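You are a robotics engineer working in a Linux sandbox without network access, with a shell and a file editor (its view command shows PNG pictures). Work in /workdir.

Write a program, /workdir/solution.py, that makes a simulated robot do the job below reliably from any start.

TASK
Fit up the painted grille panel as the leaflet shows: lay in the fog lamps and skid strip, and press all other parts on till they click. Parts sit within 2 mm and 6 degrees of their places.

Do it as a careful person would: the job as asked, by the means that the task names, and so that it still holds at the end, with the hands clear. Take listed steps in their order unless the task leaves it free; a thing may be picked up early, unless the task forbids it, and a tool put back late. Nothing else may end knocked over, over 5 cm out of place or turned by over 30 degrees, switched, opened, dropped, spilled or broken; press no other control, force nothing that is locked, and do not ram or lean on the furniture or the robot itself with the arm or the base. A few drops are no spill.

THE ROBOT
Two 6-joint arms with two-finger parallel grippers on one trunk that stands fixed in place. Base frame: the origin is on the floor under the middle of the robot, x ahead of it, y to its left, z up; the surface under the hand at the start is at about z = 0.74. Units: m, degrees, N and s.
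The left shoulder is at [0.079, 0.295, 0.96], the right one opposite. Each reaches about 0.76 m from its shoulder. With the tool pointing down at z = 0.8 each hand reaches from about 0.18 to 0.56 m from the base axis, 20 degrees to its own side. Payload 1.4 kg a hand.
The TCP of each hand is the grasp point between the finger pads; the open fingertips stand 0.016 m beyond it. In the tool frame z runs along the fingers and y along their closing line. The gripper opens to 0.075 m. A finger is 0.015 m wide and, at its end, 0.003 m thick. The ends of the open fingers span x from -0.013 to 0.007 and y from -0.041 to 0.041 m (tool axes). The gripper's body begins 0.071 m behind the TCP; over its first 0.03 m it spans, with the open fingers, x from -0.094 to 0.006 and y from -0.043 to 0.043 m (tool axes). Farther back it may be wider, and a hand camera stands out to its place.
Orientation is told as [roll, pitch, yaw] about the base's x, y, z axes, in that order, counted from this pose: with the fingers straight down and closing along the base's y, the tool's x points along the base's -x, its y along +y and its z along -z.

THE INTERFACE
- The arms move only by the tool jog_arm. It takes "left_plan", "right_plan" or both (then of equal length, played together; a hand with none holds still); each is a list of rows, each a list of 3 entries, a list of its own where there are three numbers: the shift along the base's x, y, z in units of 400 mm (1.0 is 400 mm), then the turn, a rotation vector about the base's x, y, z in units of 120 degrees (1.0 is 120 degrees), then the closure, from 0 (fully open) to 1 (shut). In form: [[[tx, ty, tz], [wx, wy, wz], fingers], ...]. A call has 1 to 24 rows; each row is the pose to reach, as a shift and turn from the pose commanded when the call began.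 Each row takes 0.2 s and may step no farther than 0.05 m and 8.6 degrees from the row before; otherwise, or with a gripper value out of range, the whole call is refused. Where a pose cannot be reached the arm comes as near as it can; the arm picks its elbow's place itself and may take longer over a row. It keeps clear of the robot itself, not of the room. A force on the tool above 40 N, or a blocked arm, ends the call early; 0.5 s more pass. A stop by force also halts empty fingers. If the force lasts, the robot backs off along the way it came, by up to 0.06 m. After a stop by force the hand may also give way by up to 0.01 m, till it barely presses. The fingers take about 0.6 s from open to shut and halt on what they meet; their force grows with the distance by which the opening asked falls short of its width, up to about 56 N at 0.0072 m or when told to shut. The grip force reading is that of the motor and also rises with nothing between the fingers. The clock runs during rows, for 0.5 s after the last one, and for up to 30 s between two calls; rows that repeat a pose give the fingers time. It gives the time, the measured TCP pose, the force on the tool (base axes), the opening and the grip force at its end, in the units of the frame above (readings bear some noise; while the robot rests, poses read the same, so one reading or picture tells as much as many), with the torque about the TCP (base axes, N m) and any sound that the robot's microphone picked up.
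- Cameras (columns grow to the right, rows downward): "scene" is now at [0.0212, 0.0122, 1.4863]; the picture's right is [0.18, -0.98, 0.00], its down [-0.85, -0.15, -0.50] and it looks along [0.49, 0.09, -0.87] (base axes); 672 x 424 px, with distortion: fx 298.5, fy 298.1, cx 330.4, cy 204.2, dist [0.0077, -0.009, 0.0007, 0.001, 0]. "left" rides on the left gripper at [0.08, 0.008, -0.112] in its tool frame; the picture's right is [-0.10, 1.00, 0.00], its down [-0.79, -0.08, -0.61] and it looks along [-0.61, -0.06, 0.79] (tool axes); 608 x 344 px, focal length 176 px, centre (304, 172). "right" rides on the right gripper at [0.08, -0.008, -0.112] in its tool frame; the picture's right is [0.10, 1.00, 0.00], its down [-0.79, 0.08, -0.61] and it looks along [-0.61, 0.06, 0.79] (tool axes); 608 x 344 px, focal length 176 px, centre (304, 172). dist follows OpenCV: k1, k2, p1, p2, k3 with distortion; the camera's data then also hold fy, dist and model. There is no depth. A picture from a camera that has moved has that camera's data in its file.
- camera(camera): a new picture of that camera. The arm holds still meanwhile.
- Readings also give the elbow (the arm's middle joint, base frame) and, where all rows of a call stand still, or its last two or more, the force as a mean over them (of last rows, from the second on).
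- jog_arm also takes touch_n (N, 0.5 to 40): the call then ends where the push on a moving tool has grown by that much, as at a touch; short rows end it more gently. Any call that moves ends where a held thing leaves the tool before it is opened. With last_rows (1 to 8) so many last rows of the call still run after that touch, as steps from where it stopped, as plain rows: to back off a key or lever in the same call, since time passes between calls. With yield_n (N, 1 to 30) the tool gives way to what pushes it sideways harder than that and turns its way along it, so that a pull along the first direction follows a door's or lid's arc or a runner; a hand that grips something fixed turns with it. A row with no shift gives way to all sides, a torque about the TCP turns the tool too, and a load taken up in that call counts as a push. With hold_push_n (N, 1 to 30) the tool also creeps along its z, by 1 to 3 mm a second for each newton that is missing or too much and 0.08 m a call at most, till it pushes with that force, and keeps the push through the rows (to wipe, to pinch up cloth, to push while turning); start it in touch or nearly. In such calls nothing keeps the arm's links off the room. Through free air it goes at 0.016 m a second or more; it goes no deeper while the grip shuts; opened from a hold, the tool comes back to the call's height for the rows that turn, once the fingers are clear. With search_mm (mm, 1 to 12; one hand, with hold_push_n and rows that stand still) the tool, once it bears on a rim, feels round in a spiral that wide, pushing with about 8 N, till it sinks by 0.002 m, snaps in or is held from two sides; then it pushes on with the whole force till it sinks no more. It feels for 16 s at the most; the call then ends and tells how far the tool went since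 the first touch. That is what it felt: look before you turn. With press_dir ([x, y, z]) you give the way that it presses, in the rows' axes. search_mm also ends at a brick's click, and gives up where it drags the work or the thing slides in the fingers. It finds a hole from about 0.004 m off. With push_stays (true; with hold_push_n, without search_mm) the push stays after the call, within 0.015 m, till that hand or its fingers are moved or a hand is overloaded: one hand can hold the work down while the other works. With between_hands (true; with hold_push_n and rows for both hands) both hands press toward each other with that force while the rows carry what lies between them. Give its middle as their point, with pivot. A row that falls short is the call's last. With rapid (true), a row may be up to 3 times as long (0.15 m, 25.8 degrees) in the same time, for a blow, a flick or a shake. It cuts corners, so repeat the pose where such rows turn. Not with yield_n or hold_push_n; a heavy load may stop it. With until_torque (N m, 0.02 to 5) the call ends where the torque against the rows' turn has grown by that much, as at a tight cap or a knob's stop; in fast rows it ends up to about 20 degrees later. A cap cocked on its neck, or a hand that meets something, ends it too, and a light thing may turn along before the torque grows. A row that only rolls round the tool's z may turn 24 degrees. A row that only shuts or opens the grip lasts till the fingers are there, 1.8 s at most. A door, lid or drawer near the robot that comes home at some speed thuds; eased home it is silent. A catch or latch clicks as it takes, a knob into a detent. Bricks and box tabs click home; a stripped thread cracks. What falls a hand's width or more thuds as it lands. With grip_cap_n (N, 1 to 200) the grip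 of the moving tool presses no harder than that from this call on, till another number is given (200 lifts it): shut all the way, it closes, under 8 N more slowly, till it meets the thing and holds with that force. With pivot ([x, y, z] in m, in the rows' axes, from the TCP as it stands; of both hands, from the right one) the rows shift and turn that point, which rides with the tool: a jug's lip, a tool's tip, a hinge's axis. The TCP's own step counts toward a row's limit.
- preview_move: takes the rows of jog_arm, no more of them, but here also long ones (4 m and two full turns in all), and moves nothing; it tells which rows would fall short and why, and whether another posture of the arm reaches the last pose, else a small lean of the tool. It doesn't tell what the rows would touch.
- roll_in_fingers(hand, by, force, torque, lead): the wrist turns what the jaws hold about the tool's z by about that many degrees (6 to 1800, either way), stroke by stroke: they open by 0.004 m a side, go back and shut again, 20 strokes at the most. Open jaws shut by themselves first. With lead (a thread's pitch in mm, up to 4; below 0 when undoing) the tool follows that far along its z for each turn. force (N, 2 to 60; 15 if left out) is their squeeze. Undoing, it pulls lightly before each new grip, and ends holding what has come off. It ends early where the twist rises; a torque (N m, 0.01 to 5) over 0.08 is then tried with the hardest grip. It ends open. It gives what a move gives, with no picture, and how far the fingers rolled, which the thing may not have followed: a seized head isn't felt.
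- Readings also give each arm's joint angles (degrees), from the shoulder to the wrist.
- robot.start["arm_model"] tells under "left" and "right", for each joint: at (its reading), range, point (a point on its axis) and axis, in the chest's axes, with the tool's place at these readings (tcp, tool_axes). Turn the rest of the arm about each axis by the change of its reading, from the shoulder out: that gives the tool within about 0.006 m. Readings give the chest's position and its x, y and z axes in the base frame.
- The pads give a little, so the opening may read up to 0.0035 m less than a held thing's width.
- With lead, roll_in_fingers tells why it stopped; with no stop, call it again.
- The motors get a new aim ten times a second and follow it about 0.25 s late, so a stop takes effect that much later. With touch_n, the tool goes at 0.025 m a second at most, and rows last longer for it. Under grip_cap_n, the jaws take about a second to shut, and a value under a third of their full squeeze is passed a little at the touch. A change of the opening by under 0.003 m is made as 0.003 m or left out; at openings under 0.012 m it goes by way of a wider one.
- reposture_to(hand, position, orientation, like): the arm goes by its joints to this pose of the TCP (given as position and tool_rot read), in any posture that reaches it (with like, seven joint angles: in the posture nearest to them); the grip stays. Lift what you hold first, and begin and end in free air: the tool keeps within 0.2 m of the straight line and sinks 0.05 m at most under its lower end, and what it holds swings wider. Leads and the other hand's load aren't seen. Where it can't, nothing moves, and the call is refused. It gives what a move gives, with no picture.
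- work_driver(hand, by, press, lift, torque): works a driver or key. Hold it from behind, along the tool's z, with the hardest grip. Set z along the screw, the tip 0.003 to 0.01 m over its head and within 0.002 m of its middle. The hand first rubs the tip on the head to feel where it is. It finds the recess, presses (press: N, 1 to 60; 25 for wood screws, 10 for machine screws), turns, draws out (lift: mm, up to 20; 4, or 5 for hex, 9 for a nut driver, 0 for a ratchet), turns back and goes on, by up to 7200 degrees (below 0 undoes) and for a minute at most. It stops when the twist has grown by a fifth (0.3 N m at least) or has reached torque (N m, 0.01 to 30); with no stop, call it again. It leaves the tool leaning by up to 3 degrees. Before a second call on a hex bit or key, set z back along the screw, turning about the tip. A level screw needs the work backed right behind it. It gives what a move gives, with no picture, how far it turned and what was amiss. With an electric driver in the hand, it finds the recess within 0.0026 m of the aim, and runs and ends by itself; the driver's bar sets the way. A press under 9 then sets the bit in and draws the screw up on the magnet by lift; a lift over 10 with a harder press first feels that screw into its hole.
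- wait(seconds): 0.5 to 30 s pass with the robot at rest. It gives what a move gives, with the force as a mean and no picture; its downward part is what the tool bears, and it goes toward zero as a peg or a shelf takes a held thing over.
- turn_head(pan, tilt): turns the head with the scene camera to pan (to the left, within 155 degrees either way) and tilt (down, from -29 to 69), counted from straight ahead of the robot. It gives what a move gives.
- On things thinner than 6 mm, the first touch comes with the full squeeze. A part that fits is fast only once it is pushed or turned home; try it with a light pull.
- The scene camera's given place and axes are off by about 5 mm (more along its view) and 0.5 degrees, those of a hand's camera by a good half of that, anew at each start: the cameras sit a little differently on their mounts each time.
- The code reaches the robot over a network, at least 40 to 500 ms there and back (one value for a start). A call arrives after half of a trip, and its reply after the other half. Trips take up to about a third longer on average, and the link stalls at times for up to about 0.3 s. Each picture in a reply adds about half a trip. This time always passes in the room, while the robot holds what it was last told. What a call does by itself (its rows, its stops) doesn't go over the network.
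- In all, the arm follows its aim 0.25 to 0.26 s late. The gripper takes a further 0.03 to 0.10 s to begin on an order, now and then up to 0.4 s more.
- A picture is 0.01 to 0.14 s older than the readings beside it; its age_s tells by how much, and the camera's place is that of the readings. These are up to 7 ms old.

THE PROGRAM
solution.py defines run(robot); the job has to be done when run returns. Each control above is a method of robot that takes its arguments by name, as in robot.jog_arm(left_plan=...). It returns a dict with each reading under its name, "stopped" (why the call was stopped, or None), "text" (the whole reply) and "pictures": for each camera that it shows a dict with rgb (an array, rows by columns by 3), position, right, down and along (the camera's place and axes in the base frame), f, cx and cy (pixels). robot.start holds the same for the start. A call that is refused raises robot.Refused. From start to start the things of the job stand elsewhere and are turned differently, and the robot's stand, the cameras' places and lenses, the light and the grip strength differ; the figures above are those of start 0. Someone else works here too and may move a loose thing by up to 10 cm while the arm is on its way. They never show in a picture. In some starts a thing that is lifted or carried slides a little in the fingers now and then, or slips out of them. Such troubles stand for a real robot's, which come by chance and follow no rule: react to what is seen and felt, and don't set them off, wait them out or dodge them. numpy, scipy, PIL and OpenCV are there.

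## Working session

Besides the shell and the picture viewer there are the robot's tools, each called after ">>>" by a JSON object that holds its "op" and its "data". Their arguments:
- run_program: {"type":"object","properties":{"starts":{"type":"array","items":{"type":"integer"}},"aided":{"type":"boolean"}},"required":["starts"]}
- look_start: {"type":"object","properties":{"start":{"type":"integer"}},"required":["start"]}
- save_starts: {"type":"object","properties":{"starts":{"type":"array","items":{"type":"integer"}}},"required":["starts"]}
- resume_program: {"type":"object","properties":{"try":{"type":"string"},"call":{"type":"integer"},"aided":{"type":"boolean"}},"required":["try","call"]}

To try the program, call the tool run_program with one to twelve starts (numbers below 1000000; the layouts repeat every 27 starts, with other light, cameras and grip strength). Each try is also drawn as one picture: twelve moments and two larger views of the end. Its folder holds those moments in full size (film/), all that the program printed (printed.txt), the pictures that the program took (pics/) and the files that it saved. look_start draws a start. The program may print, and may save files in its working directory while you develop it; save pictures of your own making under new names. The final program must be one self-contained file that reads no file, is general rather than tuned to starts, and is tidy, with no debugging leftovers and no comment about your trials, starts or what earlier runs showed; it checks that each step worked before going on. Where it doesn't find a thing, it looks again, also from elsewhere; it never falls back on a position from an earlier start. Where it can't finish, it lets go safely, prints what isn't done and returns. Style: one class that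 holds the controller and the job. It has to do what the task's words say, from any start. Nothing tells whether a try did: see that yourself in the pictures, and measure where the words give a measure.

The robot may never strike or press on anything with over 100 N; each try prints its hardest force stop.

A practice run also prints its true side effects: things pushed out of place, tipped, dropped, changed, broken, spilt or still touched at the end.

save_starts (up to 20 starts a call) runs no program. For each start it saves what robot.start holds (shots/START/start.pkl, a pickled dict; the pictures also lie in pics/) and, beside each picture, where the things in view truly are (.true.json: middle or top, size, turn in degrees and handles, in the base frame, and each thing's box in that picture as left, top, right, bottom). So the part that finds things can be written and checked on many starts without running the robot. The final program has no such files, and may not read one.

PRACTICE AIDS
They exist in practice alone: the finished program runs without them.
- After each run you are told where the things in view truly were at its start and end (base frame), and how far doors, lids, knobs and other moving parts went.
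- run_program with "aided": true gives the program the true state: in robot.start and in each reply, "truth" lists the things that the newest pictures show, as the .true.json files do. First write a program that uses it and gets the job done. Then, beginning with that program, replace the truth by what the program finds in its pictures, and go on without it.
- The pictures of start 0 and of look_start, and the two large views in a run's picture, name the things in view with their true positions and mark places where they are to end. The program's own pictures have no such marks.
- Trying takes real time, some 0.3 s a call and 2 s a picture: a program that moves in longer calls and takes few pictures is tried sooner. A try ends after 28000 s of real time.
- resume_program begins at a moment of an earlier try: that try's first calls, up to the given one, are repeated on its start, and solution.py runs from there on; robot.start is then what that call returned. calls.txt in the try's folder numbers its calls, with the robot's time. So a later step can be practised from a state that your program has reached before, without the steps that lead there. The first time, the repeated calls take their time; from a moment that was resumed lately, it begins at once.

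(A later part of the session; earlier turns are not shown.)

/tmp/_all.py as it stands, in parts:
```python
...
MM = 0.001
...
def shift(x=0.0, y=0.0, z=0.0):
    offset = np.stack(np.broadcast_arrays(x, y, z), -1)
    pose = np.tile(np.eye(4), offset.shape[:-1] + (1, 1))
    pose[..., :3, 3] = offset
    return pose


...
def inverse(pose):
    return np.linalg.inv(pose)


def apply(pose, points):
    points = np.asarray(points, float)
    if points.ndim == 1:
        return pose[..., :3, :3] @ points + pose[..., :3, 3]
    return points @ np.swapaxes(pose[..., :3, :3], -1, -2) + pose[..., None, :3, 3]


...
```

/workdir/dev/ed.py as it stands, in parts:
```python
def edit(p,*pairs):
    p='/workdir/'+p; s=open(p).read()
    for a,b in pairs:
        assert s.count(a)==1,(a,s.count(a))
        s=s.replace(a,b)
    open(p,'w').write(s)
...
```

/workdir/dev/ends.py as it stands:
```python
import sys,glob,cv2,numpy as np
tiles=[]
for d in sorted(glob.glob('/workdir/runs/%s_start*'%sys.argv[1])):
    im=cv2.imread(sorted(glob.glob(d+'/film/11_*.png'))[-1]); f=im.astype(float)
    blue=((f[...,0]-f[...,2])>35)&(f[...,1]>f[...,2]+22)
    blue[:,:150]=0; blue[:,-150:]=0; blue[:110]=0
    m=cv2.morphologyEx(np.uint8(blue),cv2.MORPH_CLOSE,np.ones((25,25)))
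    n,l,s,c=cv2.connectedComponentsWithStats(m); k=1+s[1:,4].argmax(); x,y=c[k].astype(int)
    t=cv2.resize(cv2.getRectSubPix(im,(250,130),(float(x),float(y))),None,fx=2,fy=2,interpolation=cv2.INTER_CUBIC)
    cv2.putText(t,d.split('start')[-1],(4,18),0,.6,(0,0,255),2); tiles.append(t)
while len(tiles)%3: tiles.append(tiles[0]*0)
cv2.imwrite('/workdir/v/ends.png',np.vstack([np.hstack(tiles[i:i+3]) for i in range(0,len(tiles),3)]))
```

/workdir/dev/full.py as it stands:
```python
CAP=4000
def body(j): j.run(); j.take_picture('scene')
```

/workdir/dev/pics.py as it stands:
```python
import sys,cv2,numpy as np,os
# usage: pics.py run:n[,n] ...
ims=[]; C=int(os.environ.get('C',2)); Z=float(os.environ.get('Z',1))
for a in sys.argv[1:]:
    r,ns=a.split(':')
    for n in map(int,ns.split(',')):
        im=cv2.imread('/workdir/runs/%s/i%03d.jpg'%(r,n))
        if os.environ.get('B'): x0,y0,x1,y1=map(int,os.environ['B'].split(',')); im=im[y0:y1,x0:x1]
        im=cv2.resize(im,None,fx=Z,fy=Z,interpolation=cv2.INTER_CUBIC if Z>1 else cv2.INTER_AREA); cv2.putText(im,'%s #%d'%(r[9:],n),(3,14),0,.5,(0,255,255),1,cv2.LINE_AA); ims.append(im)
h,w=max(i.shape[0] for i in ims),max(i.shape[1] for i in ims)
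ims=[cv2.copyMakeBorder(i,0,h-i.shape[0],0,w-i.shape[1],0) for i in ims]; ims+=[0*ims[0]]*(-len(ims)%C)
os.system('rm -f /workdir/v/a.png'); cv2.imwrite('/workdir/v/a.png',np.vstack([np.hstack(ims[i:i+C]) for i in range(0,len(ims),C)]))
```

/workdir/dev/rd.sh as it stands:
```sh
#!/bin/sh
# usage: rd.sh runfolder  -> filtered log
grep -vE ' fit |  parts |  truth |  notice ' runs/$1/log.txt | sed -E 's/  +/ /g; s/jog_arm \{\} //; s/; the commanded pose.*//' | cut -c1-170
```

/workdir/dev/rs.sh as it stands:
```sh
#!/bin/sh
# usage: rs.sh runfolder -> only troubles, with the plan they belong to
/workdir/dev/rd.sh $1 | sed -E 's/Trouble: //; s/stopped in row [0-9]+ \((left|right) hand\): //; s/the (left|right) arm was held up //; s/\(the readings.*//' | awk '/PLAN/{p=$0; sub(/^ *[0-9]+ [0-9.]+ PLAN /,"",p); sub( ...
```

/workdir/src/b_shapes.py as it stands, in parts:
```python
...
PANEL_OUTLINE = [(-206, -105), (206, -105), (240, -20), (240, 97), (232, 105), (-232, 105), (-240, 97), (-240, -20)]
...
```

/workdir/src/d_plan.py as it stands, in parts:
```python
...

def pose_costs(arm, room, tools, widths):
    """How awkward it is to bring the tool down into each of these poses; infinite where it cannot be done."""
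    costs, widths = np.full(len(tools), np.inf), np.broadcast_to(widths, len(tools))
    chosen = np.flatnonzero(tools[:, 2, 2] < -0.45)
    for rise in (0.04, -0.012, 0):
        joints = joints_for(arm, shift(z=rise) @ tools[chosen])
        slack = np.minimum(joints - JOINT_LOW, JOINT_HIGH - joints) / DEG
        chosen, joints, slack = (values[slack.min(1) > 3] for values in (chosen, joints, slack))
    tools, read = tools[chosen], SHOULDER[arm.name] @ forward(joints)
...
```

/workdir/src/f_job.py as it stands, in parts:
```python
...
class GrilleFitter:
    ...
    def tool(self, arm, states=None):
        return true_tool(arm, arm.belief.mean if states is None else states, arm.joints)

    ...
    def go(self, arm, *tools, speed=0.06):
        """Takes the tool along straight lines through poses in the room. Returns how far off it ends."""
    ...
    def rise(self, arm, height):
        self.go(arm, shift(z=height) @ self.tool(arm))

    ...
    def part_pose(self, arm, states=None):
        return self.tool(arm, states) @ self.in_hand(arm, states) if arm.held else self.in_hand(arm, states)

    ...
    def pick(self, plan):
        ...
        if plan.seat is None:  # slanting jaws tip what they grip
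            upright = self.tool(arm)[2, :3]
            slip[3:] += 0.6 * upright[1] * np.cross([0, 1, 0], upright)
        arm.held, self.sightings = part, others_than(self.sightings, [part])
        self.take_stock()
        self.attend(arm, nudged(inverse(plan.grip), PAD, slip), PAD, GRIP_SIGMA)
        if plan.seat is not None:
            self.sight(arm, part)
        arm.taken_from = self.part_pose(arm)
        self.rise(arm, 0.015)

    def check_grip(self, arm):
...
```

>>> {"op": "run_program", "data": {"starts": [3029,4167,4194,4180,4163,4161,4162,4169,4184,4189,4190,4207], "aided": true}}

```text
start 3029: the program ran to its end; ended at 2857 s after 1215 calls; force stops 0; side effects: none; picture: runs/062_start3029/film.png
truly, at the start (base frame, m): fog lamp middle [0.457, 0.374, 0.758], turned -24.0 degrees; fog lamp middle [0.695, 0.438, 0.758], turned -128.0 degrees; skid strip middle [0.492, -0.457, 0.746], turned 1.0 degrees; longest chrome slat middle [0.344, 0.116, 0.747], turned -84.0 degrees; long chrome slat middle [0.301, -0.002, 0.747], turned -88.0 degrees; short chrome slat middle [0.414, -0.089, 0.747], turned 79.0 degrees; shortest chrome slat middle [0.411, 0.121, 0.747], turned -79.0 degrees; lamp ring middle [0.443, 0.259, 0.749], turned 27.0 degrees; lamp ring middle [0.631, 0.249, 0.749], turned -113.0 degrees; running lamp middle [0.382, 0.435, 0.749], turned 115.0 degrees; running lamp middle [0.364, 0.322, 0.749], turned -80.0 degrees; parking sensor middle [0.334, -0.22, 0.75], turned 55.0 degrees; parking sensor middle [0.605, -0.407, 0.75], turned 126.0 degrees; radar cover middle [0.398, -0.255, 0.748], turned 125.0 degrees; front camera middle [0.531, -0.276, 0.751], turned -59.0 degrees; towing eye cover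 middle [0.737, -0.281, 0.748], turned 17.0 degrees
truly, at the end (base frame, m): fog lamp middle [0.542, 0.165, 0.776], turned 162.0 degrees; fog lamp middle [0.548, -0.206, 0.776], turned 137.0 degrees; skid strip middle [0.457, -0.022, 0.777], turned 91.0 degrees; longest chrome slat middle [0.617, -0.02, 0.779], turned -89.0 degrees; long chrome slat middle [0.589, -0.02, 0.779], turned -89.0 degrees; short chrome slat middle [0.561, -0.021, 0.779], turned 91.0 degrees; shortest chrome slat middle [0.533, -0.021, 0.779], turned -89.0 degrees; lamp ring middle [0.542, 0.165, 0.783], turned 22.0 degrees; lamp ring middle [0.548, -0.207, 0.783], turned -7.0 degrees; running lamp middle [0.614, -0.208, 0.776], turned -89.0 degrees; running lamp middle [0.608, 0.168, 0.776], turned -89.0 degrees; parking sensor middle [0.511, -0.145, 0.772], turned -61.0 degrees; parking sensor middle [0.507, 0.103, 0.772], turned -140.0 degrees; radar cover middle [0.494, 0.039, 0.775], turned 91.0 degrees; front camera middle [0.495, -0.021, 0.775], turned 91.0 degrees; towing eye cover middle [0.496, -0.081, 0.775], turned 98.0 degrees

start 4167: the program ran to its end; ended at 2519 s after 1142 calls; force stops 0; side effects: none; picture: runs/062_start4167/film.png
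truly, at the start (base frame, m): fog lamp middle [0.473, 0.398, 0.758], turned -162.0 degrees; fog lamp middle [0.603, 0.408, 0.758], turned 7.0 degrees; skid strip middle [0.57, -0.414, 0.746], turned 0.0 degrees; longest chrome slat middle [0.385, 0.139, 0.747], turned 87.0 degrees; long chrome slat middle [0.416, -0.122, 0.747], turned -88.0 degrees; short chrome slat middle [0.371, -0.123, 0.747], turned -91.0 degrees; shortest chrome slat middle [0.444, 0.102, 0.747], turned -92.0 degrees; lamp ring middle [0.525, 0.317, 0.749], turned 167.0 degrees; lamp ring middle [0.766, 0.366, 0.749], turned 173.0 degrees; running lamp middle [0.617, 0.317, 0.749], turned 0.0 degrees; running lamp middle [0.424, 0.486, 0.749], turned -37.0 degrees; parking sensor middle [0.562, -0.308, 0.75], turned 131.0 degrees; parking sensor middle [0.511, -0.273, 0.75], turned -95.0 degrees; radar cover middle [0.76, -0.224, 0.748], turned -7.0 degrees; front camera middle [0.502, -0.511, 0.751], turned -147.0 degrees; towing eye cover middle [0.685, -0.337, 0.748], turned -173.0 degrees
truly, at the end (base frame, m): fog lamp middle [0.584, 0.201, 0.776], turned -151.0 degrees; fog lamp middle [0.58, -0.171, 0.776], turned -23.0 degrees; skid strip middle [0.494, 0.016, 0.777], turned 89.0 degrees; longest chrome slat middle [0.654, 0.014, 0.779], turned 89.0 degrees; long chrome slat middle [0.626, 0.014, 0.779], turned -91.0 degrees; short chrome slat middle [0.598, 0.015, 0.779], turned 89.0 degrees; shortest chrome slat middle [0.57, 0.015, 0.779], turned -91.0 degrees; lamp ring middle [0.584, 0.201, 0.783], turned 176.0 degrees; lamp ring middle [0.58, -0.171, 0.783], turned -113.0 degrees; running lamp middle [0.646, -0.174, 0.776], turned -91.0 degrees; running lamp middle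 [0.65, 0.202, 0.776], turned -91.0 degrees; parking sensor middle [0.547, 0.139, 0.772], turned -149.0 degrees; parking sensor middle [0.544, -0.109, 0.772], turned -76.0 degrees; radar cover middle [0.532, 0.075, 0.775], turned 89.0 degrees; front camera middle [0.532, 0.015, 0.775], turned 89.0 degrees; towing eye cover middle [0.531, -0.045, 0.775], turned 162.0 degrees

start 4194: the program ran to its end; ended at 2738 s after 1192 calls; force stops 0; side effects: none; picture: runs/062_start4194/film.png
truly, at the start (base frame, m): fog lamp middle [0.473, 0.398, 0.758], turned -162.0 degrees; fog lamp middle [0.603, 0.408, 0.758], turned 7.0 degrees; skid strip middle [0.57, -0.414, 0.746], turned 0.0 degrees; longest chrome slat middle [0.385, 0.139, 0.747], turned 87.0 degrees; long chrome slat middle [0.416, -0.122, 0.747], turned -88.0 degrees; short chrome slat middle [0.371, -0.123, 0.747], turned -91.0 degrees; shortest chrome slat middle [0.444, 0.102, 0.747], turned -92.0 degrees; lamp ring middle [0.525, 0.317, 0.749], turned 167.0 degrees; lamp ring middle [0.766, 0.366, 0.749], turned 173.0 degrees; running lamp middle [0.617, 0.317, 0.749], turned 0.0 degrees; running lamp middle [0.424, 0.486, 0.749], turned -37.0 degrees; parking sensor middle [0.562, -0.308, 0.75], turned 131.0 degrees; parking sensor middle [0.511, -0.273, 0.75], turned -95.0 degrees; radar cover middle [0.76, -0.224, 0.748], turned -7.0 degrees; front camera middle [0.502, -0.511, 0.751], turned -147.0 degrees; towing eye cover middle [0.685, -0.337, 0.748], turned -173.0 degrees
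truly, at the end (base frame, m): fog lamp middle [0.584, 0.201, 0.776], turned 171.0 degrees; fog lamp middle [0.58, -0.171, 0.776], turned -16.0 degrees; skid strip middle [0.494, 0.016, 0.777], turned 89.0 degrees; longest chrome slat middle [0.654, 0.014, 0.779], turned 89.0 degrees; long chrome slat middle [0.626, 0.014, 0.779], turned -91.0 degrees; short chrome slat middle [0.598, 0.015, 0.779], turned 89.0 degrees; shortest chrome slat middle [0.57, 0.015, 0.779], turned 89.0 degrees; lamp ring middle [0.584, 0.201, 0.783], turned 172.0 degrees; lamp ring middle [0.58, -0.171, 0.783], turned 90.0 degrees; running lamp middle [0.646, -0.174, 0.776], turned -91.0 degrees; running lamp middle [0.65, 0.202, 0.776], turned -91.0 degrees; parking sensor middle [0.547, 0.139, 0.772], turned 47.0 degrees; parking sensor middle [0.544, -0.109, 0.772], turned 60.0 degrees; radar cover middle [0.532, 0.075, 0.775], turned 89.0 degrees; front camera middle [0.532, 0.015, 0.775], turned 89.0 degrees; towing eye cover middle [0.531, -0.045, 0.775], turned 170.0 degrees

start 4180: the program ran to its end; ended at 2180 s after 1087 calls; force stops 0; side effects: none; picture: runs/062_start4180/film.png
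truly, at the start (base frame, m): fog lamp middle [0.619, 0.261, 0.758], turned -122.0 degrees; fog lamp middle [0.735, 0.225, 0.758], turned 125.0 degrees; skid strip middle [0.672, -0.553, 0.746], turned -8.0 degrees; longest chrome slat middle [0.368, 0.023, 0.747], turned -92.0 degrees; long chrome slat middle [0.462, -0.066, 0.747], turned 93.0 degrees; short chrome slat middle [0.379, -0.233, 0.747], turned -88.0 degrees; shortest chrome slat middle [0.419, -0.092, 0.747], turned 97.0 degrees; lamp ring middle [0.759, 0.114, 0.749], turned -134.0 degrees; lamp ring middle [0.704, 0.359, 0.749], turned -141.0 degrees; running lamp middle [0.465, 0.258, 0.749], turned -176.0 degrees; running lamp middle [0.414, 0.191, 0.749], turned -113.0 degrees; parking sensor middle [0.615, -0.425, 0.75], turned -18.0 degrees; parking sensor middle [0.418, -0.258, 0.75], turned -92.0 degrees; radar cover middle [0.384, -0.527, 0.748], turned 94.0 degrees; front camera middle [0.539, -0.424, 0.751], turned 180.0 degrees; towing eye cover middle [0.34, -0.282, 0.748], turned 103.0 degrees
truly, at the end (base frame, m): fog lamp middle [0.579, 0.099, 0.776], turned -140.0 degrees; fog lamp middle [0.589, -0.273, 0.776], turned -103.0 degrees; skid strip middle [0.496, -0.09, 0.777], turned 92.0 degrees; longest chrome slat middle [0.656, -0.085, 0.779], turned -88.0 degrees; long chrome slat middle [0.628, -0.086, 0.779], turned -88.0 degrees; short chrome slat middle [0.6, -0.087, 0.779], turned 91.0 degrees; shortest chrome slat middle [0.572, -0.087, 0.779], turned -88.0 degrees; lamp ring middle [0.579, 0.099, 0.783], turned 162.0 degrees; lamp ring middle [0.589, -0.273, 0.783], turned -74.0 degrees; running lamp middle [0.645, 0.103, 0.776], turned -88.0 degrees; running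 lamp middle [0.655, -0.273, 0.776], turned 92.0 degrees; parking sensor middle [0.545, 0.036, 0.772], turned 62.0 degrees; parking sensor middle [0.551, -0.212, 0.772], turned -3.0 degrees; radar cover middle [0.532, -0.029, 0.775], turned 92.0 degrees; front camera middle [0.534, -0.088, 0.775], turned 92.0 degrees; towing eye cover middle [0.536, -0.148, 0.775], turned 138.0 degrees

start 4163: the program ran to its end; ended at 2057 s after 1025 calls; force stops 0; side effects: none; picture: runs/062_start4163/film.png
truly, at the start (base frame, m): fog lamp middle [0.457, 0.374, 0.758], turned -24.0 degrees; fog lamp middle [0.695, 0.439, 0.758], turned -128.0 degrees; skid strip middle [0.493, -0.456, 0.746], turned 1.0 degrees; longest chrome slat middle [0.344, 0.117, 0.747], turned -84.0 degrees; long chrome slat middle [0.301, -0.002, 0.747], turned -88.0 degrees; short chrome slat middle [0.414, -0.089, 0.747], turned 79.0 degrees; shortest chrome slat middle [0.411, 0.121, 0.747], turned -79.0 degrees; lamp ring middle [0.442, 0.259, 0.749], turned 27.0 degrees; lamp ring middle [0.631, 0.249, 0.749], turned -113.0 degrees; running lamp middle [0.382, 0.435, 0.749], turned 115.0 degrees; running lamp middle [0.364, 0.322, 0.749], turned -80.0 degrees; parking sensor middle [0.334, -0.22, 0.75], turned 55.0 degrees; parking sensor middle [0.605, -0.406, 0.75], turned 126.0 degrees; radar cover middle [0.398, -0.255, 0.748], turned 125.0 degrees; front camera middle [0.531, -0.276, 0.751], turned -59.0 degrees; towing eye cover middle [0.737, -0.281, 0.748], turned 17.0 degrees
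truly, at the end (base frame, m): fog lamp middle [0.542, 0.166, 0.776], turned 24.0 degrees; fog lamp middle [0.548, -0.206, 0.776], turned -98.0 degrees; skid strip middle [0.457, -0.022, 0.777], turned 91.0 degrees; longest chrome slat middle [0.617, -0.019, 0.779], turned -89.0 degrees; long chrome slat middle [0.589, -0.02, 0.779], turned -89.0 degrees; short chrome slat middle [0.561, -0.02, 0.779], turned 91.0 degrees; shortest chrome slat middle [0.533, -0.021, 0.779], turned -89.0 degrees; lamp ring middle [0.542, 0.165, 0.783], turned 72.0 degrees; lamp ring middle [0.548, -0.206, 0.783], turned -98.0 degrees; running lamp middle [0.614, -0.207, 0.776], turned -89.0 degrees; running lamp middle [0.608, 0.168, 0.776], turned -89.0 degrees; parking sensor middle [0.511, -0.145, 0.772], turned -37.0 degrees; parking sensor middle [0.507, 0.103, 0.772], turned -136.0 degrees; radar cover middle [0.494, 0.039, 0.775], turned 91.0 degrees; front camera middle [0.495, -0.021, 0.775], turned 91.0 degrees; towing eye cover middle [0.496, -0.081, 0.775], turned 50.0 degrees

start 4161: the program ran to its end; ended at 2232 s after 1088 calls; force stops 0; side effects: none; picture: runs/062_start4161/film.png
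truly, at the start (base frame, m): fog lamp middle [0.713, 0.08, 0.758], turned 59.0 degrees; fog lamp middle [0.733, 0.304, 0.758], turned -52.0 degrees; skid strip middle [0.567, -0.449, 0.746], turned -3.0 degrees; longest chrome slat middle [0.342, 0.219, 0.747], turned -92.0 degrees; long chrome slat middle [0.379, -0.045, 0.747], turned -85.0 degrees; short chrome slat middle [0.35, -0.065, 0.747], turned 95.0 degrees; shortest chrome slat middle [0.403, 0.069, 0.747], turned -82.0 degrees; lamp ring middle [0.425, 0.304, 0.749], turned -135.0 degrees; lamp ring middle [0.523, 0.406, 0.749], turned -151.0 degrees; running lamp middle [0.654, 0.291, 0.749], turned 88.0 degrees; running lamp middle [0.314, 0.426, 0.749], turned 15.0 degrees; parking sensor middle [0.697, 0.001, 0.75], turned -162.0 degrees; parking sensor middle [0.687, -0.207, 0.75], turned -154.0 degrees; radar cover middle [0.478, -0.246, 0.748], turned 174.0 degrees; front camera middle [0.329, -0.393, 0.751], turned -53.0 degrees; towing eye cover middle [0.358, -0.465, 0.748], turned 3.0 degrees
truly, at the end (base frame, m): fog lamp middle [0.524, 0.2, 0.776], turned -12.0 degrees; fog lamp middle [0.559, -0.17, 0.776], turned -31.0 degrees; skid strip middle [0.455, 0.007, 0.777], turned 95.0 degrees; longest chrome slat middle [0.613, 0.022, 0.779], turned -85.0 degrees; long chrome slat middle [0.586, 0.019, 0.779], turned -85.0 degrees; short chrome slat middle [0.558, 0.016, 0.779], turned 95.0 degrees; shortest chrome slat middle [0.53, 0.014, 0.779], turned -85.0 degrees; lamp ring middle [0.524, 0.2, 0.783], turned -153.0 degrees; lamp ring middle [0.559, -0.17, 0.783], turned 164.0 degrees; running lamp middle [0.625, -0.166, 0.776], turned 95.0 degrees; running lamp middle [0.59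, 0.208, 0.776], turned 95.0 degrees; parking sensor middle [0.518, -0.112, 0.772], turned 99.0 degrees; parking sensor middle [0.494, 0.135, 0.772], turned -127.0 degrees; radar cover middle [0.486, 0.07, 0.775], turned 95.0 degrees; front camera middle [0.492, 0.01, 0.775], turned 95.0 degrees; towing eye cover middle [0.498, -0.049, 0.775], turned -75.0 degrees

start 4162: the program ran to its end; ended at 2036 s after 931 calls; force stops 0; side effects: none; picture: runs/062_start4162/film.png
truly, at the start (base frame, m): fog lamp middle [0.375, 0.346, 0.758], turned 104.0 degrees; fog lamp middle [0.434, 0.473, 0.758], turned 109.0 degrees; skid strip middle [0.43, -0.492, 0.746], turned -102.0 degrees; longest chrome slat middle [0.282, 0.115, 0.747], turned 85.0 degrees; long chrome slat middle [0.292, -0.155, 0.747], turned -97.0 degrees; short chrome slat middle [0.34, -0.094, 0.747], turned 90.0 degrees; shortest chrome slat middle [0.361, 0.267, 0.747], turned -3.0 degrees; lamp ring middle [0.511, 0.297, 0.749], turned -24.0 degrees; lamp ring middle [0.693, 0.375, 0.749], turned -39.0 degrees; running lamp middle [0.659, 0.238, 0.749], turned -63.0 degrees; running lamp middle [0.336, 0.458, 0.749], turned -136.0 degrees; parking sensor middle [0.611, -0.261, 0.75], turned 107.0 degrees; parking sensor middle [0.555, -0.467, 0.75], turned 83.0 degrees; radar cover middle [0.459, -0.295, 0.748], turned 48.0 degrees; front camera middle [0.596, -0.146, 0.751], turned -178.0 degrees; towing eye cover middle [0.575, -0.31, 0.748], turned -157.0 degrees
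truly, at the end (base frame, m): fog lamp middle [0.473, -0.194, 0.776], turned 128.0 degrees; fog lamp middle [0.508, 0.177, 0.776], turned 21.0 degrees; skid strip middle [0.403, -0.001, 0.777], turned -95.0 degrees; longest chrome slat middle [0.562, -0.016, 0.779], turned 85.0 degrees; long chrome slat middle [0.534, -0.013, 0.779], turned -95.0 degrees; short chrome slat middle [0.507, -0.01, 0.779], turned 85.0 degrees; shortest chrome slat middle [0.479, -0.008, 0.779], turned -95.0 degrees; lamp ring middle [0.508, 0.176, 0.783], turned -22.0 degrees; lamp ring middle [0.473, -0.194, 0.783], turned -103.0 degrees; running lamp middle [0.539, -0.202, 0.776], turned 85.0 degrees; running lamp middle [0.574, 0.172, 0.776], turned -95.0 degrees; parking sensor middle [0.466, 0.118, 0.772], turned 133.0 degrees; parking sensor middle [0.443, -0.129, 0.772], turned -32.0 degrees; radar cover middle [0.446, 0.056, 0.775], turned 85.0 degrees; front camera middle [0.441, -0.004, 0.775], turned 85.0 degrees; towing eye cover middle [0.435, -0.064, 0.775], turned 75.0 degrees

start 4169: the program ran to its end; ended at 2026 s after 957 calls; force stops 0; side effects: none; picture: runs/062_start4169/film.png
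truly, at the start (base frame, m): fog lamp middle [0.676, 0.255, 0.758], turned -93.0 degrees; fog lamp middle [0.596, 0.466, 0.758], turned -154.0 degrees; skid strip middle [0.53, -0.316, 0.746], turned 2.0 degrees; longest chrome slat middle [0.37, 0.332, 0.747], turned -93.0 degrees; long chrome slat middle [0.353, 0.079, 0.747], turned -87.0 degrees; short chrome slat middle [0.297, 0.039, 0.747], turned -95.0 degrees; shortest chrome slat middle [0.306, 0.3, 0.747], turned -112.0 degrees; lamp ring middle [0.571, 0.599, 0.749], turned 104.0 degrees; lamp ring middle [0.359, 0.639, 0.749], turned -117.0 degrees; running lamp middle [0.474, 0.593, 0.749], turned -19.0 degrees; running lamp middle [0.525, 0.488, 0.749], turned -70.0 degrees; parking sensor middle [0.656, 0.13, 0.75], turned -70.0 degrees; parking sensor middle [0.545, -0.07, 0.75], turned -49.0 degrees; radar cover middle [0.276, -0.278, 0.748], turned -170.0 degrees; front camera middle [0.695, 0.001, 0.751], turned 133.0 degrees; towing eye cover middle [0.439, -0.094, 0.748], turned -144.0 degrees
truly, at the end (base frame, m): fog lamp middle [0.519, -0.005, 0.776], turned -76.0 degrees; fog lamp middle [0.524, 0.367, 0.776], turned -167.0 degrees; skid strip middle [0.434, 0.183, 0.777], turned 89.0 degrees; longest chrome slat middle [0.594, 0.18, 0.779], turned -91.0 degrees; long chrome slat middle [0.566, 0.181, 0.779], turned 89.0 degrees; short chrome slat middle [0.538, 0.181, 0.779], turned 89.0 degrees; shortest chrome slat middle [0.51, 0.182, 0.779], turned 89.0 degrees; lamp ring middle [0.52, -0.005, 0.783], turned 66.0 degrees; lamp ring middle [0.525, 0.367, 0.783], turned -128.0 degrees; running lamp middle [0.586, -0.008, 0.776], turned -91.0 degrees; running lamp middle [0.591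, 0.368, 0.776], turned -91.0 degrees; parking sensor middle [0.488, 0.306, 0.772], turned -36.0 degrees; parking sensor middle [0.484, 0.058, 0.772], turned -107.0 degrees; radar cover middle [0.473, 0.242, 0.775], turned -91.0 degrees; front camera middle [0.472, 0.182, 0.775], turned 89.0 degrees; towing eye cover middle [0.471, 0.122, 0.775], turned -82.0 degrees

start 4184: the program ran to its end; ended at 2015 s after 1003 calls; force stops 0; side effects: none; picture: runs/062_start4184/film.png
truly, at the start (base frame, m): fog lamp middle [0.646, 0.175, 0.758], turned 99.0 degrees; fog lamp middle [0.692, 0.305, 0.758], turned 106.0 degrees; skid strip middle [0.581, -0.487, 0.746], turned -100.0 degrees; longest chrome slat middle [0.334, 0.155, 0.747], turned -89.0 degrees; long chrome slat middle [0.342, -0.19, 0.747], turned -90.0 degrees; short chrome slat middle [0.284, -0.181, 0.747], turned -107.0 degrees; shortest chrome slat middle [0.372, 0.125, 0.747], turned -91.0 degrees; lamp ring middle [0.563, 0.243, 0.749], turned -85.0 degrees; lamp ring middle [0.55, 0.363, 0.749], turned -78.0 degrees; running lamp middle [0.457, 0.241, 0.749], turned -133.0 degrees; running lamp middle [0.388, 0.275, 0.749], turned -109.0 degrees; parking sensor middle [0.633, 0.002, 0.75], turned -70.0 degrees; parking sensor middle [0.641, -0.076, 0.75], turned 21.0 degrees; radar cover middle [0.51, -0.418, 0.748], turned -4.0 degrees; front camera middle [0.31, -0.544, 0.751], turned 91.0 degrees; towing eye cover middle [0.431, -0.611, 0.748], turned 126.0 degrees
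truly, at the end (base frame, m): fog lamp middle [0.525, 0.108, 0.776], turned 115.0 degrees; fog lamp middle [0.506, -0.264, 0.776], turned -18.0 degrees; skid strip middle [0.428, -0.073, 0.777], turned 87.0 degrees; longest chrome slat middle [0.588, -0.082, 0.779], turned -93.0 degrees; long chrome slat middle [0.56, -0.08, 0.779], turned 87.0 degrees; short chrome slat middle [0.532, -0.079, 0.779], turned 87.0 degrees; shortest chrome slat middle [0.504, -0.077, 0.779], turned -93.0 degrees; lamp ring middle [0.507, -0.264, 0.783], turned 46.0 degrees; lamp ring middle [0.525, 0.108, 0.783], turned -106.0 degrees; running lamp middle [0.572, -0.269, 0.776], turned 87.0 degrees; running lamp middle [0.591, 0.106, 0.776], turned -93.0 degrees; parking sensor middle [0.474, -0.2, 0.772], turned 179.0 degrees; parking sensor middle [0.486, 0.048, 0.772], turned 12.0 degrees; radar cover middle [0.469, -0.016, 0.775], turned 87.0 degrees; front camera middle [0.466, -0.076, 0.775], turned 88.0 degrees; towing eye cover middle [0.463, -0.135, 0.775], turned -105.0 degrees

start 4189: the program ran to its end; ended at 1792 s after 875 calls; force stops 0; side effects: none; picture: runs/062_start4189/film.png
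truly, at the start (base frame, m): fog lamp middle [0.375, 0.346, 0.758], turned 104.0 degrees; fog lamp middle [0.435, 0.473, 0.758], turned 109.0 degrees; skid strip middle [0.429, -0.492, 0.746], turned -102.0 degrees; longest chrome slat middle [0.282, 0.115, 0.747], turned 85.0 degrees; long chrome slat middle [0.292, -0.155, 0.747], turned -97.0 degrees; short chrome slat middle [0.34, -0.094, 0.747], turned 90.0 degrees; shortest chrome slat middle [0.361, 0.267, 0.747], turned -4.0 degrees; lamp ring middle [0.511, 0.296, 0.749], turned -24.0 degrees; lamp ring middle [0.693, 0.375, 0.749], turned -39.0 degrees; running lamp middle [0.659, 0.238, 0.749], turned -63.0 degrees; running lamp middle [0.337, 0.458, 0.749], turned -136.0 degrees; parking sensor middle [0.611, -0.261, 0.75], turned 107.0 degrees; parking sensor middle [0.555, -0.467, 0.75], turned 83.0 degrees; radar cover middle [0.459, -0.295, 0.748], turned 48.0 degrees; front camera middle [0.596, -0.146, 0.751], turned -178.0 degrees; towing eye cover middle [0.575, -0.31, 0.748], turned -157.0 degrees
truly, at the end (base frame, m): fog lamp middle [0.473, -0.194, 0.776], turned 10.0 degrees; fog lamp middle [0.508, 0.176, 0.776], turned 99.0 degrees; skid strip middle [0.403, -0.001, 0.777], turned -95.0 degrees; longest chrome slat middle [0.562, -0.016, 0.779], turned 85.0 degrees; long chrome slat middle [0.534, -0.013, 0.779], turned -95.0 degrees; short chrome slat middle [0.507, -0.01, 0.779], turned 85.0 degrees; shortest chrome slat middle [0.479, -0.008, 0.779], turned -95.0 degrees; lamp ring middle [0.508, 0.176, 0.783], turned 121.0 degrees; lamp ring middle [0.473, -0.194, 0.783], turned -100.0 degrees; running lamp middle [0.539, -0.202, 0.776], turned -95.0 degrees; running lamp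 middle [0.574, 0.172, 0.776], turned -95.0 degrees; parking sensor middle [0.466, 0.118, 0.772], turned 118.0 degrees; parking sensor middle [0.443, -0.129, 0.772], turned -41.0 degrees; radar cover middle [0.446, 0.055, 0.775], turned 85.0 degrees; front camera middle [0.441, -0.004, 0.775], turned 85.0 degrees; towing eye cover middle [0.435, -0.064, 0.775], turned 102.0 degrees

start 4190: the program ran to its end; ended at 2098 s after 981 calls; force stops 0; side effects: none; picture: runs/062_start4190/film.png
truly, at the start (base frame, m): fog lamp middle [0.457, 0.374, 0.758], turned -24.0 degrees; fog lamp middle [0.695, 0.439, 0.758], turned -128.0 degrees; skid strip middle [0.493, -0.456, 0.746], turned 1.0 degrees; longest chrome slat middle [0.344, 0.117, 0.747], turned -84.0 degrees; long chrome slat middle [0.301, -0.002, 0.747], turned -88.0 degrees; short chrome slat middle [0.414, -0.089, 0.747], turned 79.0 degrees; shortest chrome slat middle [0.411, 0.121, 0.747], turned -79.0 degrees; lamp ring middle [0.442, 0.259, 0.749], turned 27.0 degrees; lamp ring middle [0.631, 0.249, 0.749], turned -113.0 degrees; running lamp middle [0.382, 0.435, 0.749], turned 115.0 degrees; running lamp middle [0.364, 0.322, 0.749], turned -80.0 degrees; parking sensor middle [0.334, -0.22, 0.75], turned 55.0 degrees; parking sensor middle [0.605, -0.406, 0.75], turned 126.0 degrees; radar cover middle [0.398, -0.255, 0.748], turned 125.0 degrees; front camera middle [0.531, -0.276, 0.751], turned -59.0 degrees; towing eye cover middle [0.737, -0.281, 0.748], turned 17.0 degrees
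truly, at the end (base frame, m): fog lamp middle [0.542, 0.165, 0.776], turned 161.0 degrees; fog lamp middle [0.548, -0.206, 0.776], turned -149.0 degrees; skid strip middle [0.457, -0.022, 0.777], turned 91.0 degrees; longest chrome slat middle [0.617, -0.019, 0.779], turned -89.0 degrees; long chrome slat middle [0.589, -0.02, 0.779], turned -89.0 degrees; short chrome slat middle [0.561, -0.02, 0.779], turned 91.0 degrees; shortest chrome slat middle [0.533, -0.021, 0.779], turned -89.0 degrees; lamp ring middle [0.542, 0.165, 0.783], turned -135.0 degrees; lamp ring middle [0.548, -0.206, 0.783], turned -73.0 degrees; running lamp middle [0.614, -0.207, 0.776], turned -89.0 degrees; running lamp middle [0.608, 0.168, 0.776], turned -89.0 degrees; parking sensor middle [0.511, -0.145, 0.772], turned -80.0 degrees; parking sensor middle [0.507, 0.103, 0.772], turned -140.0 degrees; radar cover middle [0.494, 0.039, 0.775], turned 91.0 degrees; front camera middle [0.495, -0.021, 0.775], turned 91.0 degrees; towing eye cover middle [0.496, -0.081, 0.775], turned 35.0 degrees

start 4207: the program ran to its end; ended at 2494 s after 1147 calls; force stops 0; side effects: none; picture: runs/062_start4207/film.png
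truly, at the start (base frame, m): fog lamp middle [0.619, 0.261, 0.758], turned -122.0 degrees; fog lamp middle [0.735, 0.225, 0.758], turned 125.0 degrees; skid strip middle [0.672, -0.553, 0.746], turned -8.0 degrees; longest chrome slat middle [0.368, 0.023, 0.747], turned -92.0 degrees; long chrome slat middle [0.462, -0.066, 0.747], turned 93.0 degrees; short chrome slat middle [0.379, -0.233, 0.747], turned -88.0 degrees; shortest chrome slat middle [0.419, -0.092, 0.747], turned 97.0 degrees; lamp ring middle [0.759, 0.114, 0.749], turned -134.0 degrees; lamp ring middle [0.704, 0.359, 0.749], turned -141.0 degrees; running lamp middle [0.465, 0.258, 0.749], turned -176.0 degrees; running lamp middle [0.414, 0.191, 0.749], turned -113.0 degrees; parking sensor middle [0.615, -0.425, 0.75], turned -18.0 degrees; parking sensor middle [0.418, -0.258, 0.75], turned -92.0 degrees; radar cover middle [0.384, -0.527, 0.748], turned 94.0 degrees; front camera middle [0.539, -0.424, 0.751], turned 180.0 degrees; towing eye cover middle [0.34, -0.282, 0.748], turned 103.0 degrees
truly, at the end (base frame, m): fog lamp middle [0.579, 0.099, 0.776], turned -154.0 degrees; fog lamp middle [0.589, -0.273, 0.776], turned 27.0 degrees; skid strip middle [0.496, -0.09, 0.777], turned 92.0 degrees; longest chrome slat middle [0.656, -0.085, 0.779], turned -88.0 degrees; long chrome slat middle [0.628, -0.086, 0.779], turned 92.0 degrees; short chrome slat middle [0.6, -0.087, 0.779], turned 92.0 degrees; shortest chrome slat middle [0.572, -0.087, 0.779], turned -88.0 degrees; lamp ring middle [0.579, 0.099, 0.783], turned 169.0 degrees; lamp ring middle [0.589, -0.273, 0.783], turned -82.0 degrees; running lamp middle [0.645, 0.103, 0.776], turned -88.0 degrees; running lamp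 middle [0.655, -0.273, 0.776], turned 92.0 degrees; parking sensor middle [0.545, 0.036, 0.772], turned 56.0 degrees; parking sensor middle [0.551, -0.212, 0.772], turned 119.0 degrees; radar cover middle [0.532, -0.029, 0.775], turned 92.0 degrees; front camera middle [0.534, -0.088, 0.775], turned 92.0 degrees; towing eye cover middle [0.536, -0.148, 0.775], turned 143.0 degrees
```

```bash
cd /workdir; for d in runs/062_*; do r=$(basename $d); echo "== $r"; dev/rs.sh $r | cut -c1-190; done; python3 dev/ends.py 062
```

```text
== 062_start3029
 72 218.0 the longest chrome slat isn't where it was seen. <sight #21> s4 right cost 50 at [343.5 118.5] [ 0 -28 96] -> [-18 -27 99] w12 seat #20
 489 1106.5 the running lamp isn't where it was seen. <sight #116> run left cost 68 at [384. 433.5] [ 0 0 115] -> [ 0 0 -14] w16 STOP [348.4 166.3] #115
 983 2149.9 (the held thing left the tool <picked #232> rivet left cost 14 at [ 343.2 -160.1] [ 0 -39 -104] -> [ 0 36 -134] w16 seat #229 
1010 2213.1 (the held thing left the tool <sight #236> rivet right cost 17 at [436.8 31.9] [ 0 -39 -24] -> [ 0 36 166] w16 seat #234 
1038 2280.4 the fingers missed the push rivet. <sight #240> rivet left cost 157 at [439.6 44.5] [ 0 0 -148] -> [ 0 0 -139] w20 STOP [392.9 9.7] #239 
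1054 2318.0 the fingers missed the push rivet. <sight #243> rivet left cost 129 at [449.3 38.8] [ 2 -42 3] -> [ 2 -42 -12] w19 STOP [387.5 124.8] #241 
1065 2352.3 LOOKROUND push rivet
1096 2463.4 no push rivet is in sight. <LOOKROUND push> 
1102 2479.3 LOOKROUND push rivet
1132 2580.1 no push rivet is in sight. <LOOKROUND push> 
1139 2599.3 LOOKROUND push rivet
1174 2719.4 no push rivet is in sight. <LOOKROUND push> 
1180 2732.4 LOOKROUND push rivet
1211 2847.1 no push rivet is in sight. <LOOKROUND push> 
1213 2851.3 Not done: push rivet <LOOKROUND push> 
1215 2856.7 END fitted 19 clicks 16 fails 11 real 2020 cpu 229
== 062_start4161
1088 2232.1 END fitted 20 clicks 17 fails 1 real 1768 cpu 188
== 062_start4162
 931 2035.3 END fitted 20 clicks 17 fails 2 real 1563 cpu 129
== 062_start4163
 497 1026.3 the running lamp isn't where it was seen. <sight #117> run left cost 68 at [379.5 433.5] [ 0 0 117] -> [ 0 0 -3] w16 STOP [335.2 184.4] #116
1025 2056.4 END fitted 20 clicks 17 fails 2 real 1610 cpu 144
== 062_start4167
1142 2518.5 END fitted 20 clicks 17 fails 1 real 1927 cpu 177
== 062_start4169
 865 1790.7 LOOKROUND push rivet
 957 2025.3 END fitted 20 clicks 17 fails 0 real 1526 cpu 131
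== 062_start4180
1087 2179.5 END fitted 20 clicks 17 fails 0 real 1718 cpu 156
== 062_start4184
1003 2014.7 END fitted 20 clicks 17 fails 0 real 1656 cpu 143
== 062_start4189
 531 1105.0 the towing eye cover isn't where it was seen. <sight #133> tow right cost 1 at [ 567. -318.] [ 0 4 111] -> [ 0 4 -21] w31 seat #132
 875 1792.1 END fitted 20 clicks 17 fails 1 real 1438 cpu 114
== 062_start4190
 981 2098.2 END fitted 20 clicks 17 fails 1 real 1611 cpu 139
== 062_start4194
 289 728.5 the shortest chrome slat isn't home. <press s1> s1 right cost 29 at [454.5 102. ] [ 0 -40 88] -> [ 0 -40 89] w12 seat #54
1192 2737.6 END fitted 20 clicks 17 fails 2 real 2028 cpu 173
== 062_start4207
 206 507.3 the long chrome slat isn't where it was seen. <sight #50> s3 right cost 47 at [358.5 318. ] [ 0 -36 76] -> [-15 -35 101] w12 seat #49
 603 1358.2 the seat of the running lamp isn't in sight. <at #146> run right cost 33 at [382.5 94.5] [ 0 -28 95] -> [ 0 -28 2] w72 seat #141
1147 2493.5 END fitted 20 clicks 17 fails 2 real 1950 cpu 161
```

View /workdir/v/ends.png

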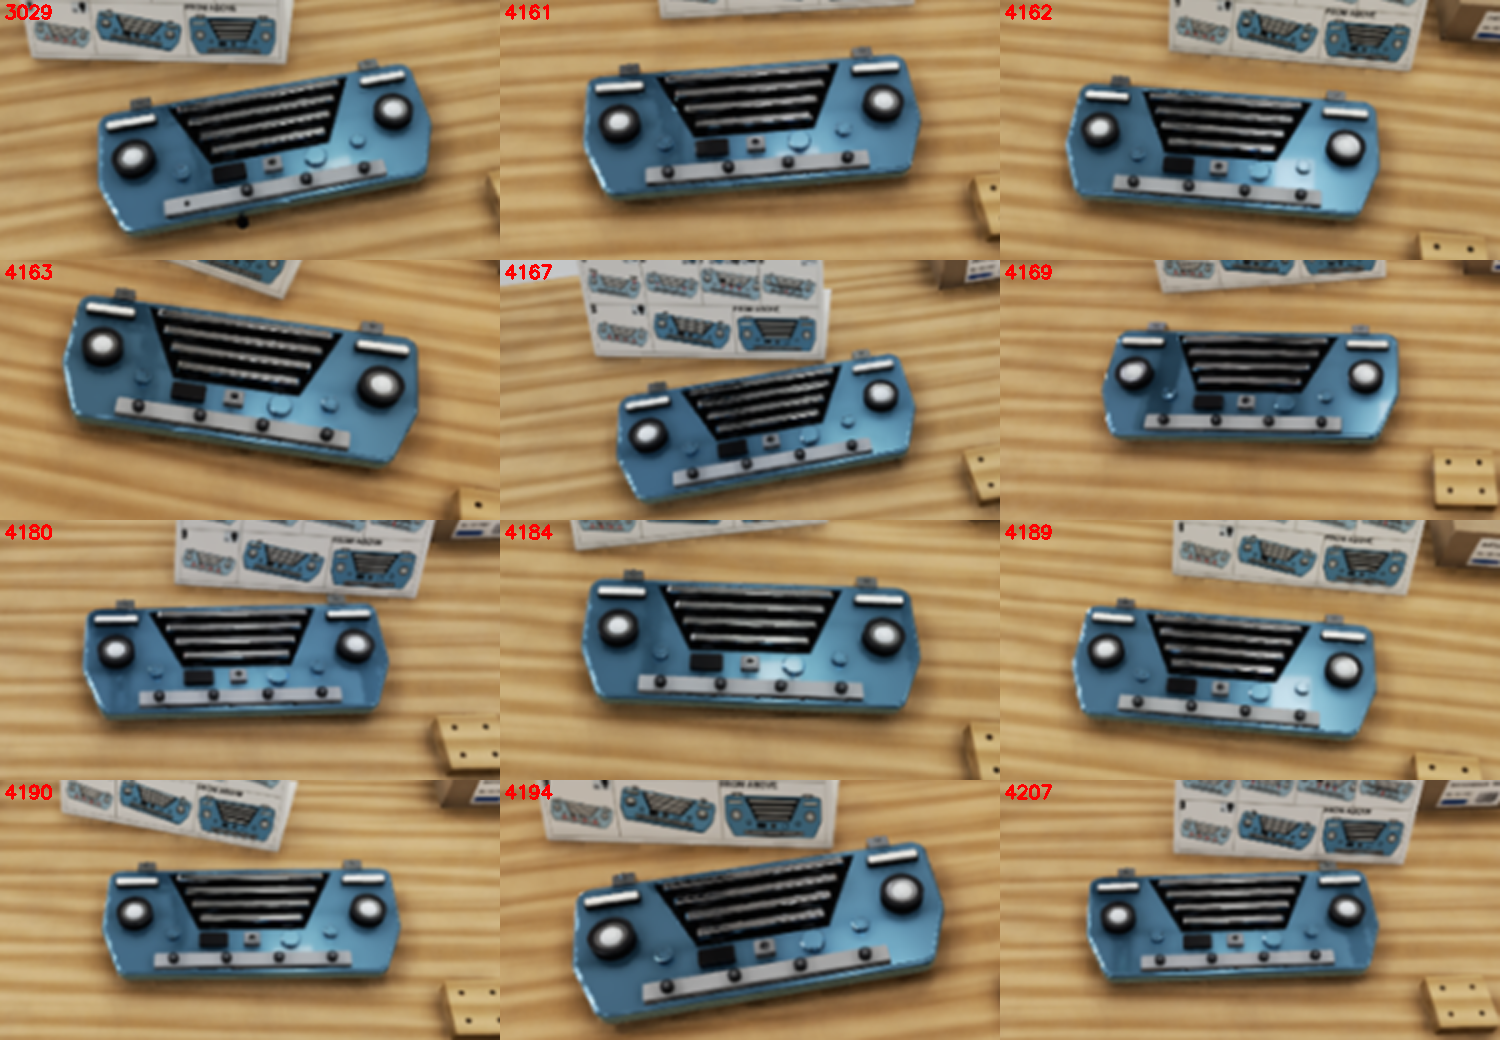

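```bash
cd /workdir; dev/rd.sh 062_start3029 | awk '$1>=965 && $1<=1066' | cut -c1-160; C=3 Z=0.8 python3 dev/pics.py 062_start3029:232,234,235,236,239,240,241,242,243
```

```text
 970 2123.7 PLAN rivet left cost 14 at [ 343.2 -160.1] [ 0 -39 -104] -> [ 0 36 -134] w16 seat #229 
 974 2135.1 sight #230 [17.6 -3. 19.7 -1.4 -0.2 -1.9] 
 976 2139.5 felt 0.1 True
 977 2139.5 sight #231 [-0.7 -0.3 -1.9 -0.1 -0.1 0.2] 
 982 2146.7 picked #232 gap 14.4 grip [-0.7 -0. -0.9 -0. -0.1 -0. ] 
 983 2149.9 F [-1.1, 2.1, 0.5] w 0.0 stopped in row 13 (left hand): the held thing left the tool
 983 2149.9 PRINT Trouble: the left arm was held up (stopped in row 13 (left hand): the held thing left the tool
 989 2164.5 SURVEY #233 {} extra 0 block 1
 992 2174.1 PLAN rivet right cost 17 at [436.8 31.9] [ 0 -39 -24] -> [ 0 36 166] w16 seat #234 
 998 2195.6 sight #235 [26.2 1.3 27.4 -3.7 -0.6 -4.9] 
1001 2202.1 felt -0.8 True
1002 2202.1 sight #236 [ 1.6 -1.8 -4.2 0.6 0.1 1.1] 
1010 2213.1 F [0.0, 0.2, -1.3] w 0.0 stopped in row 3 (right hand): the held thing left the tool
1010 2213.1 PRINT Trouble: the right arm was held up (stopped in row 3 (right hand): the held thing left the tool
1016 2228.4 SURVEY #238 {} extra 0 block 1
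1019 2237.9 PLAN rivet left cost 157 at [439.6 44.5] [ 0 0 -148] -> [ 0 0 -139] w20 STOP [392.9 9.7] #239 
1023 2253.5 sight #240 [-1.1 7. 39.5 0.2 -0.2 -8.9] 
1026 2262.3 felt 6.3 False
1038 2280.4 PRINT Trouble: the fingers missed the push rivet.
1042 2291.5 PLAN rivet left cost 129 at [449.3 38.8] [ 2 -42 3] -> [ 2 -42 -12] w19 STOP [387.5 124.8] #241 
1046 2304.6 sight #242 [29.3 -3.2 29.6 3.1 -0.1 3.3] 
1048 2309.9 felt -0.4 True
1049 2309.9 sight #243 [-0.4 -0.9 -6.6 -2.2 0. -2.9] 
1054 2318.0 PRINT Trouble: the fingers missed the push rivet.
1065 2352.3 SURVEY #245 {'rivet': -1} extra 0 block 1
1065 2352.3 LOOKROUND push rivet
```

View /workdir/v/a.png

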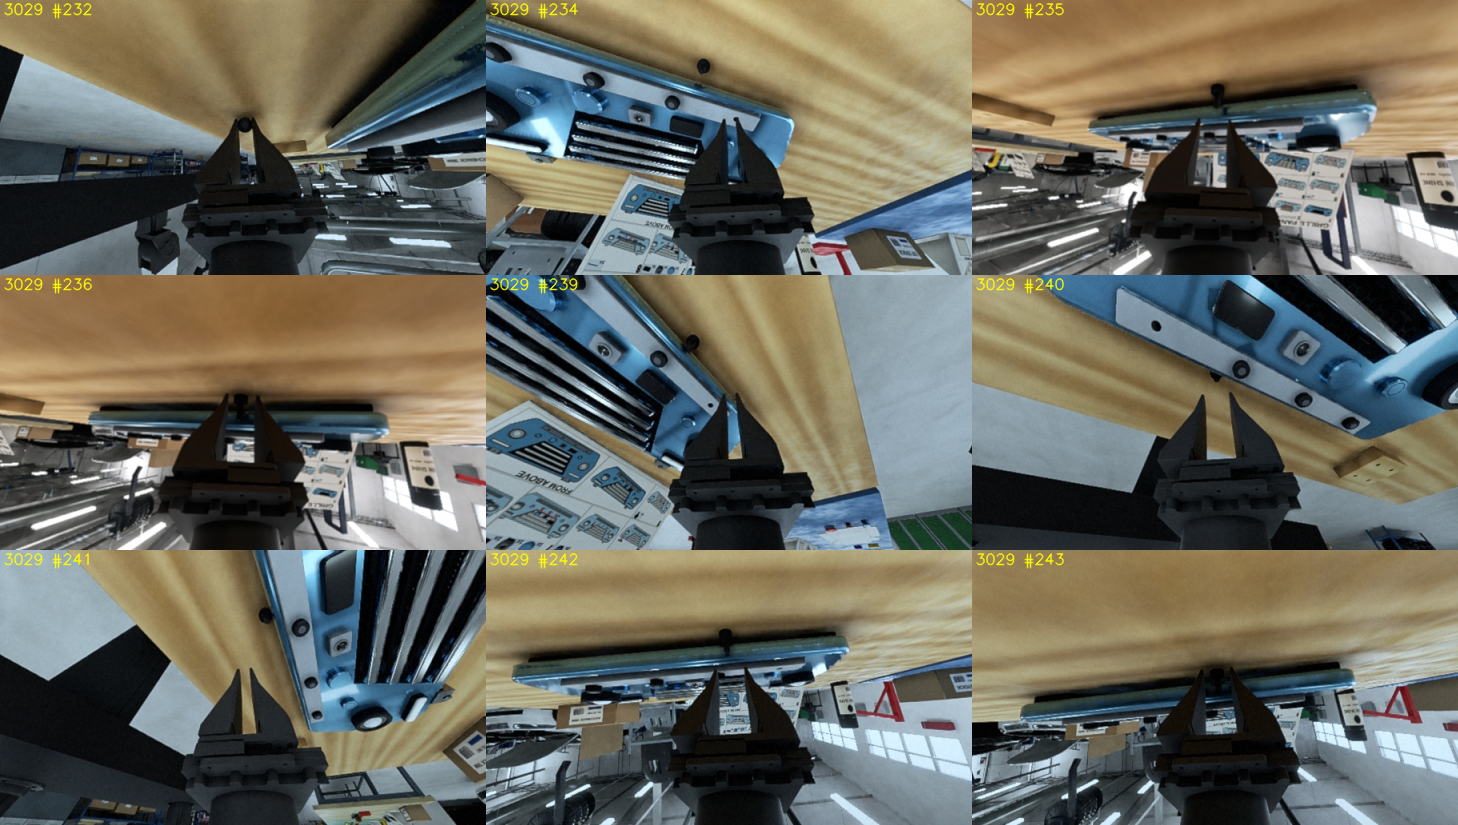

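```bash
cd /workdir && python3 - <<'E'
exec(open('dev/ed.py').read())
edit('src/d_plan.py',
('''def pose_costs(arm, room, tools, widths):''','''def way_from_panel(panel, part):
    """The shift that draws a lying part out from under the panel's skirt, with some room to spare."""
    walls = ConvexHull(np.multiply(PANEL_OUTLINE, MM)).equations
    corners = apply(inverse(panel) @ part.pose, part.kind.shape.corners)
    gaps = (corners[:, :2] @ walls[:, :2].T).min(0) + walls[:, 2]
    return panel[:3, :2] @ walls[gaps.argmax(), :2] * max(0.01 - gaps.max(), 0)


def pose_costs(arm, room, tools, widths):'''))
edit('src/f_job.py',
('''        arm.taken_from = self.part_pose(arm)
        self.rise(arm, 0.015)
''','''        way_out = way_from_panel(self.panel, part)
        if part.tilt and way_out.any():
            self.go(arm, shift(*way_out) @ shift(z=2 * MM) @ self.tool(arm), speed=0.03)
        arm.taken_from = self.part_pose(arm)
        self.rise(arm, 0.015)
'''))
E
cat dev/mkresume.py; sed -n 982,990p runs/062_start3029/calls.txt
```

```text
# usage: mkresume.py RUN picno  -> dev/res.py : goes on with the job from the state at that notice
exec(open('/workdir/dev/state.py').read())
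run,n=sys.argv[1],int(sys.argv[2]); s=state(run,n); N=[r for r in s.R if r['what']=='notice'][0]
he=inverse(recpic(run,s.R,N['n']).pose)@N['pose']
open('/workdir/dev/res.py','w').write(f'''CAP=2500
def body(j):
    j.panel=np.array({s.panel.tolist()}); j.head_error=np.array({he.tolist()})
    j.fitted=[SimpleNamespace(kind=KINDS[k],pose=np.array(p),tilt=0) for k,p in {[(p.kind.name,p.pose.tolist()) for p in s.parts if p.fitted]}]
    j.clicks=sum(p.kind.clicks for p in j.fitted)
    for arm in j.arms:
        arm.opening=arm.gap
        if arm.reading[2,3]<.9: j.rise(arm,.05)
    j.room=make_room(j.fixed_bodies(),j.ground,j.table,[])
    j.persist(j.survey)
    for arm in j.arms: j.persist(j.calibrate,arm)
    for kind in [k for k in LEAFLET for _ in k.seats][len(j.fitted):][:{sys.argv[3] if len(sys.argv)>3 else 20}]: j.fit(kind)
    for arm in j.arms: j.park(arm)
    j.take_picture('scene')
''')
982 2146.7 s jog_arm
983 2149.9 s jog_arm
984 2151.8 s jog_arm
985 2153.8 s jog_arm
986 2159.3 s jog_arm
987 2163.3 s jog_arm
988 2164.5 s turn_head
989 2164.7 s camera
990 2171.1 s jog_arm
```

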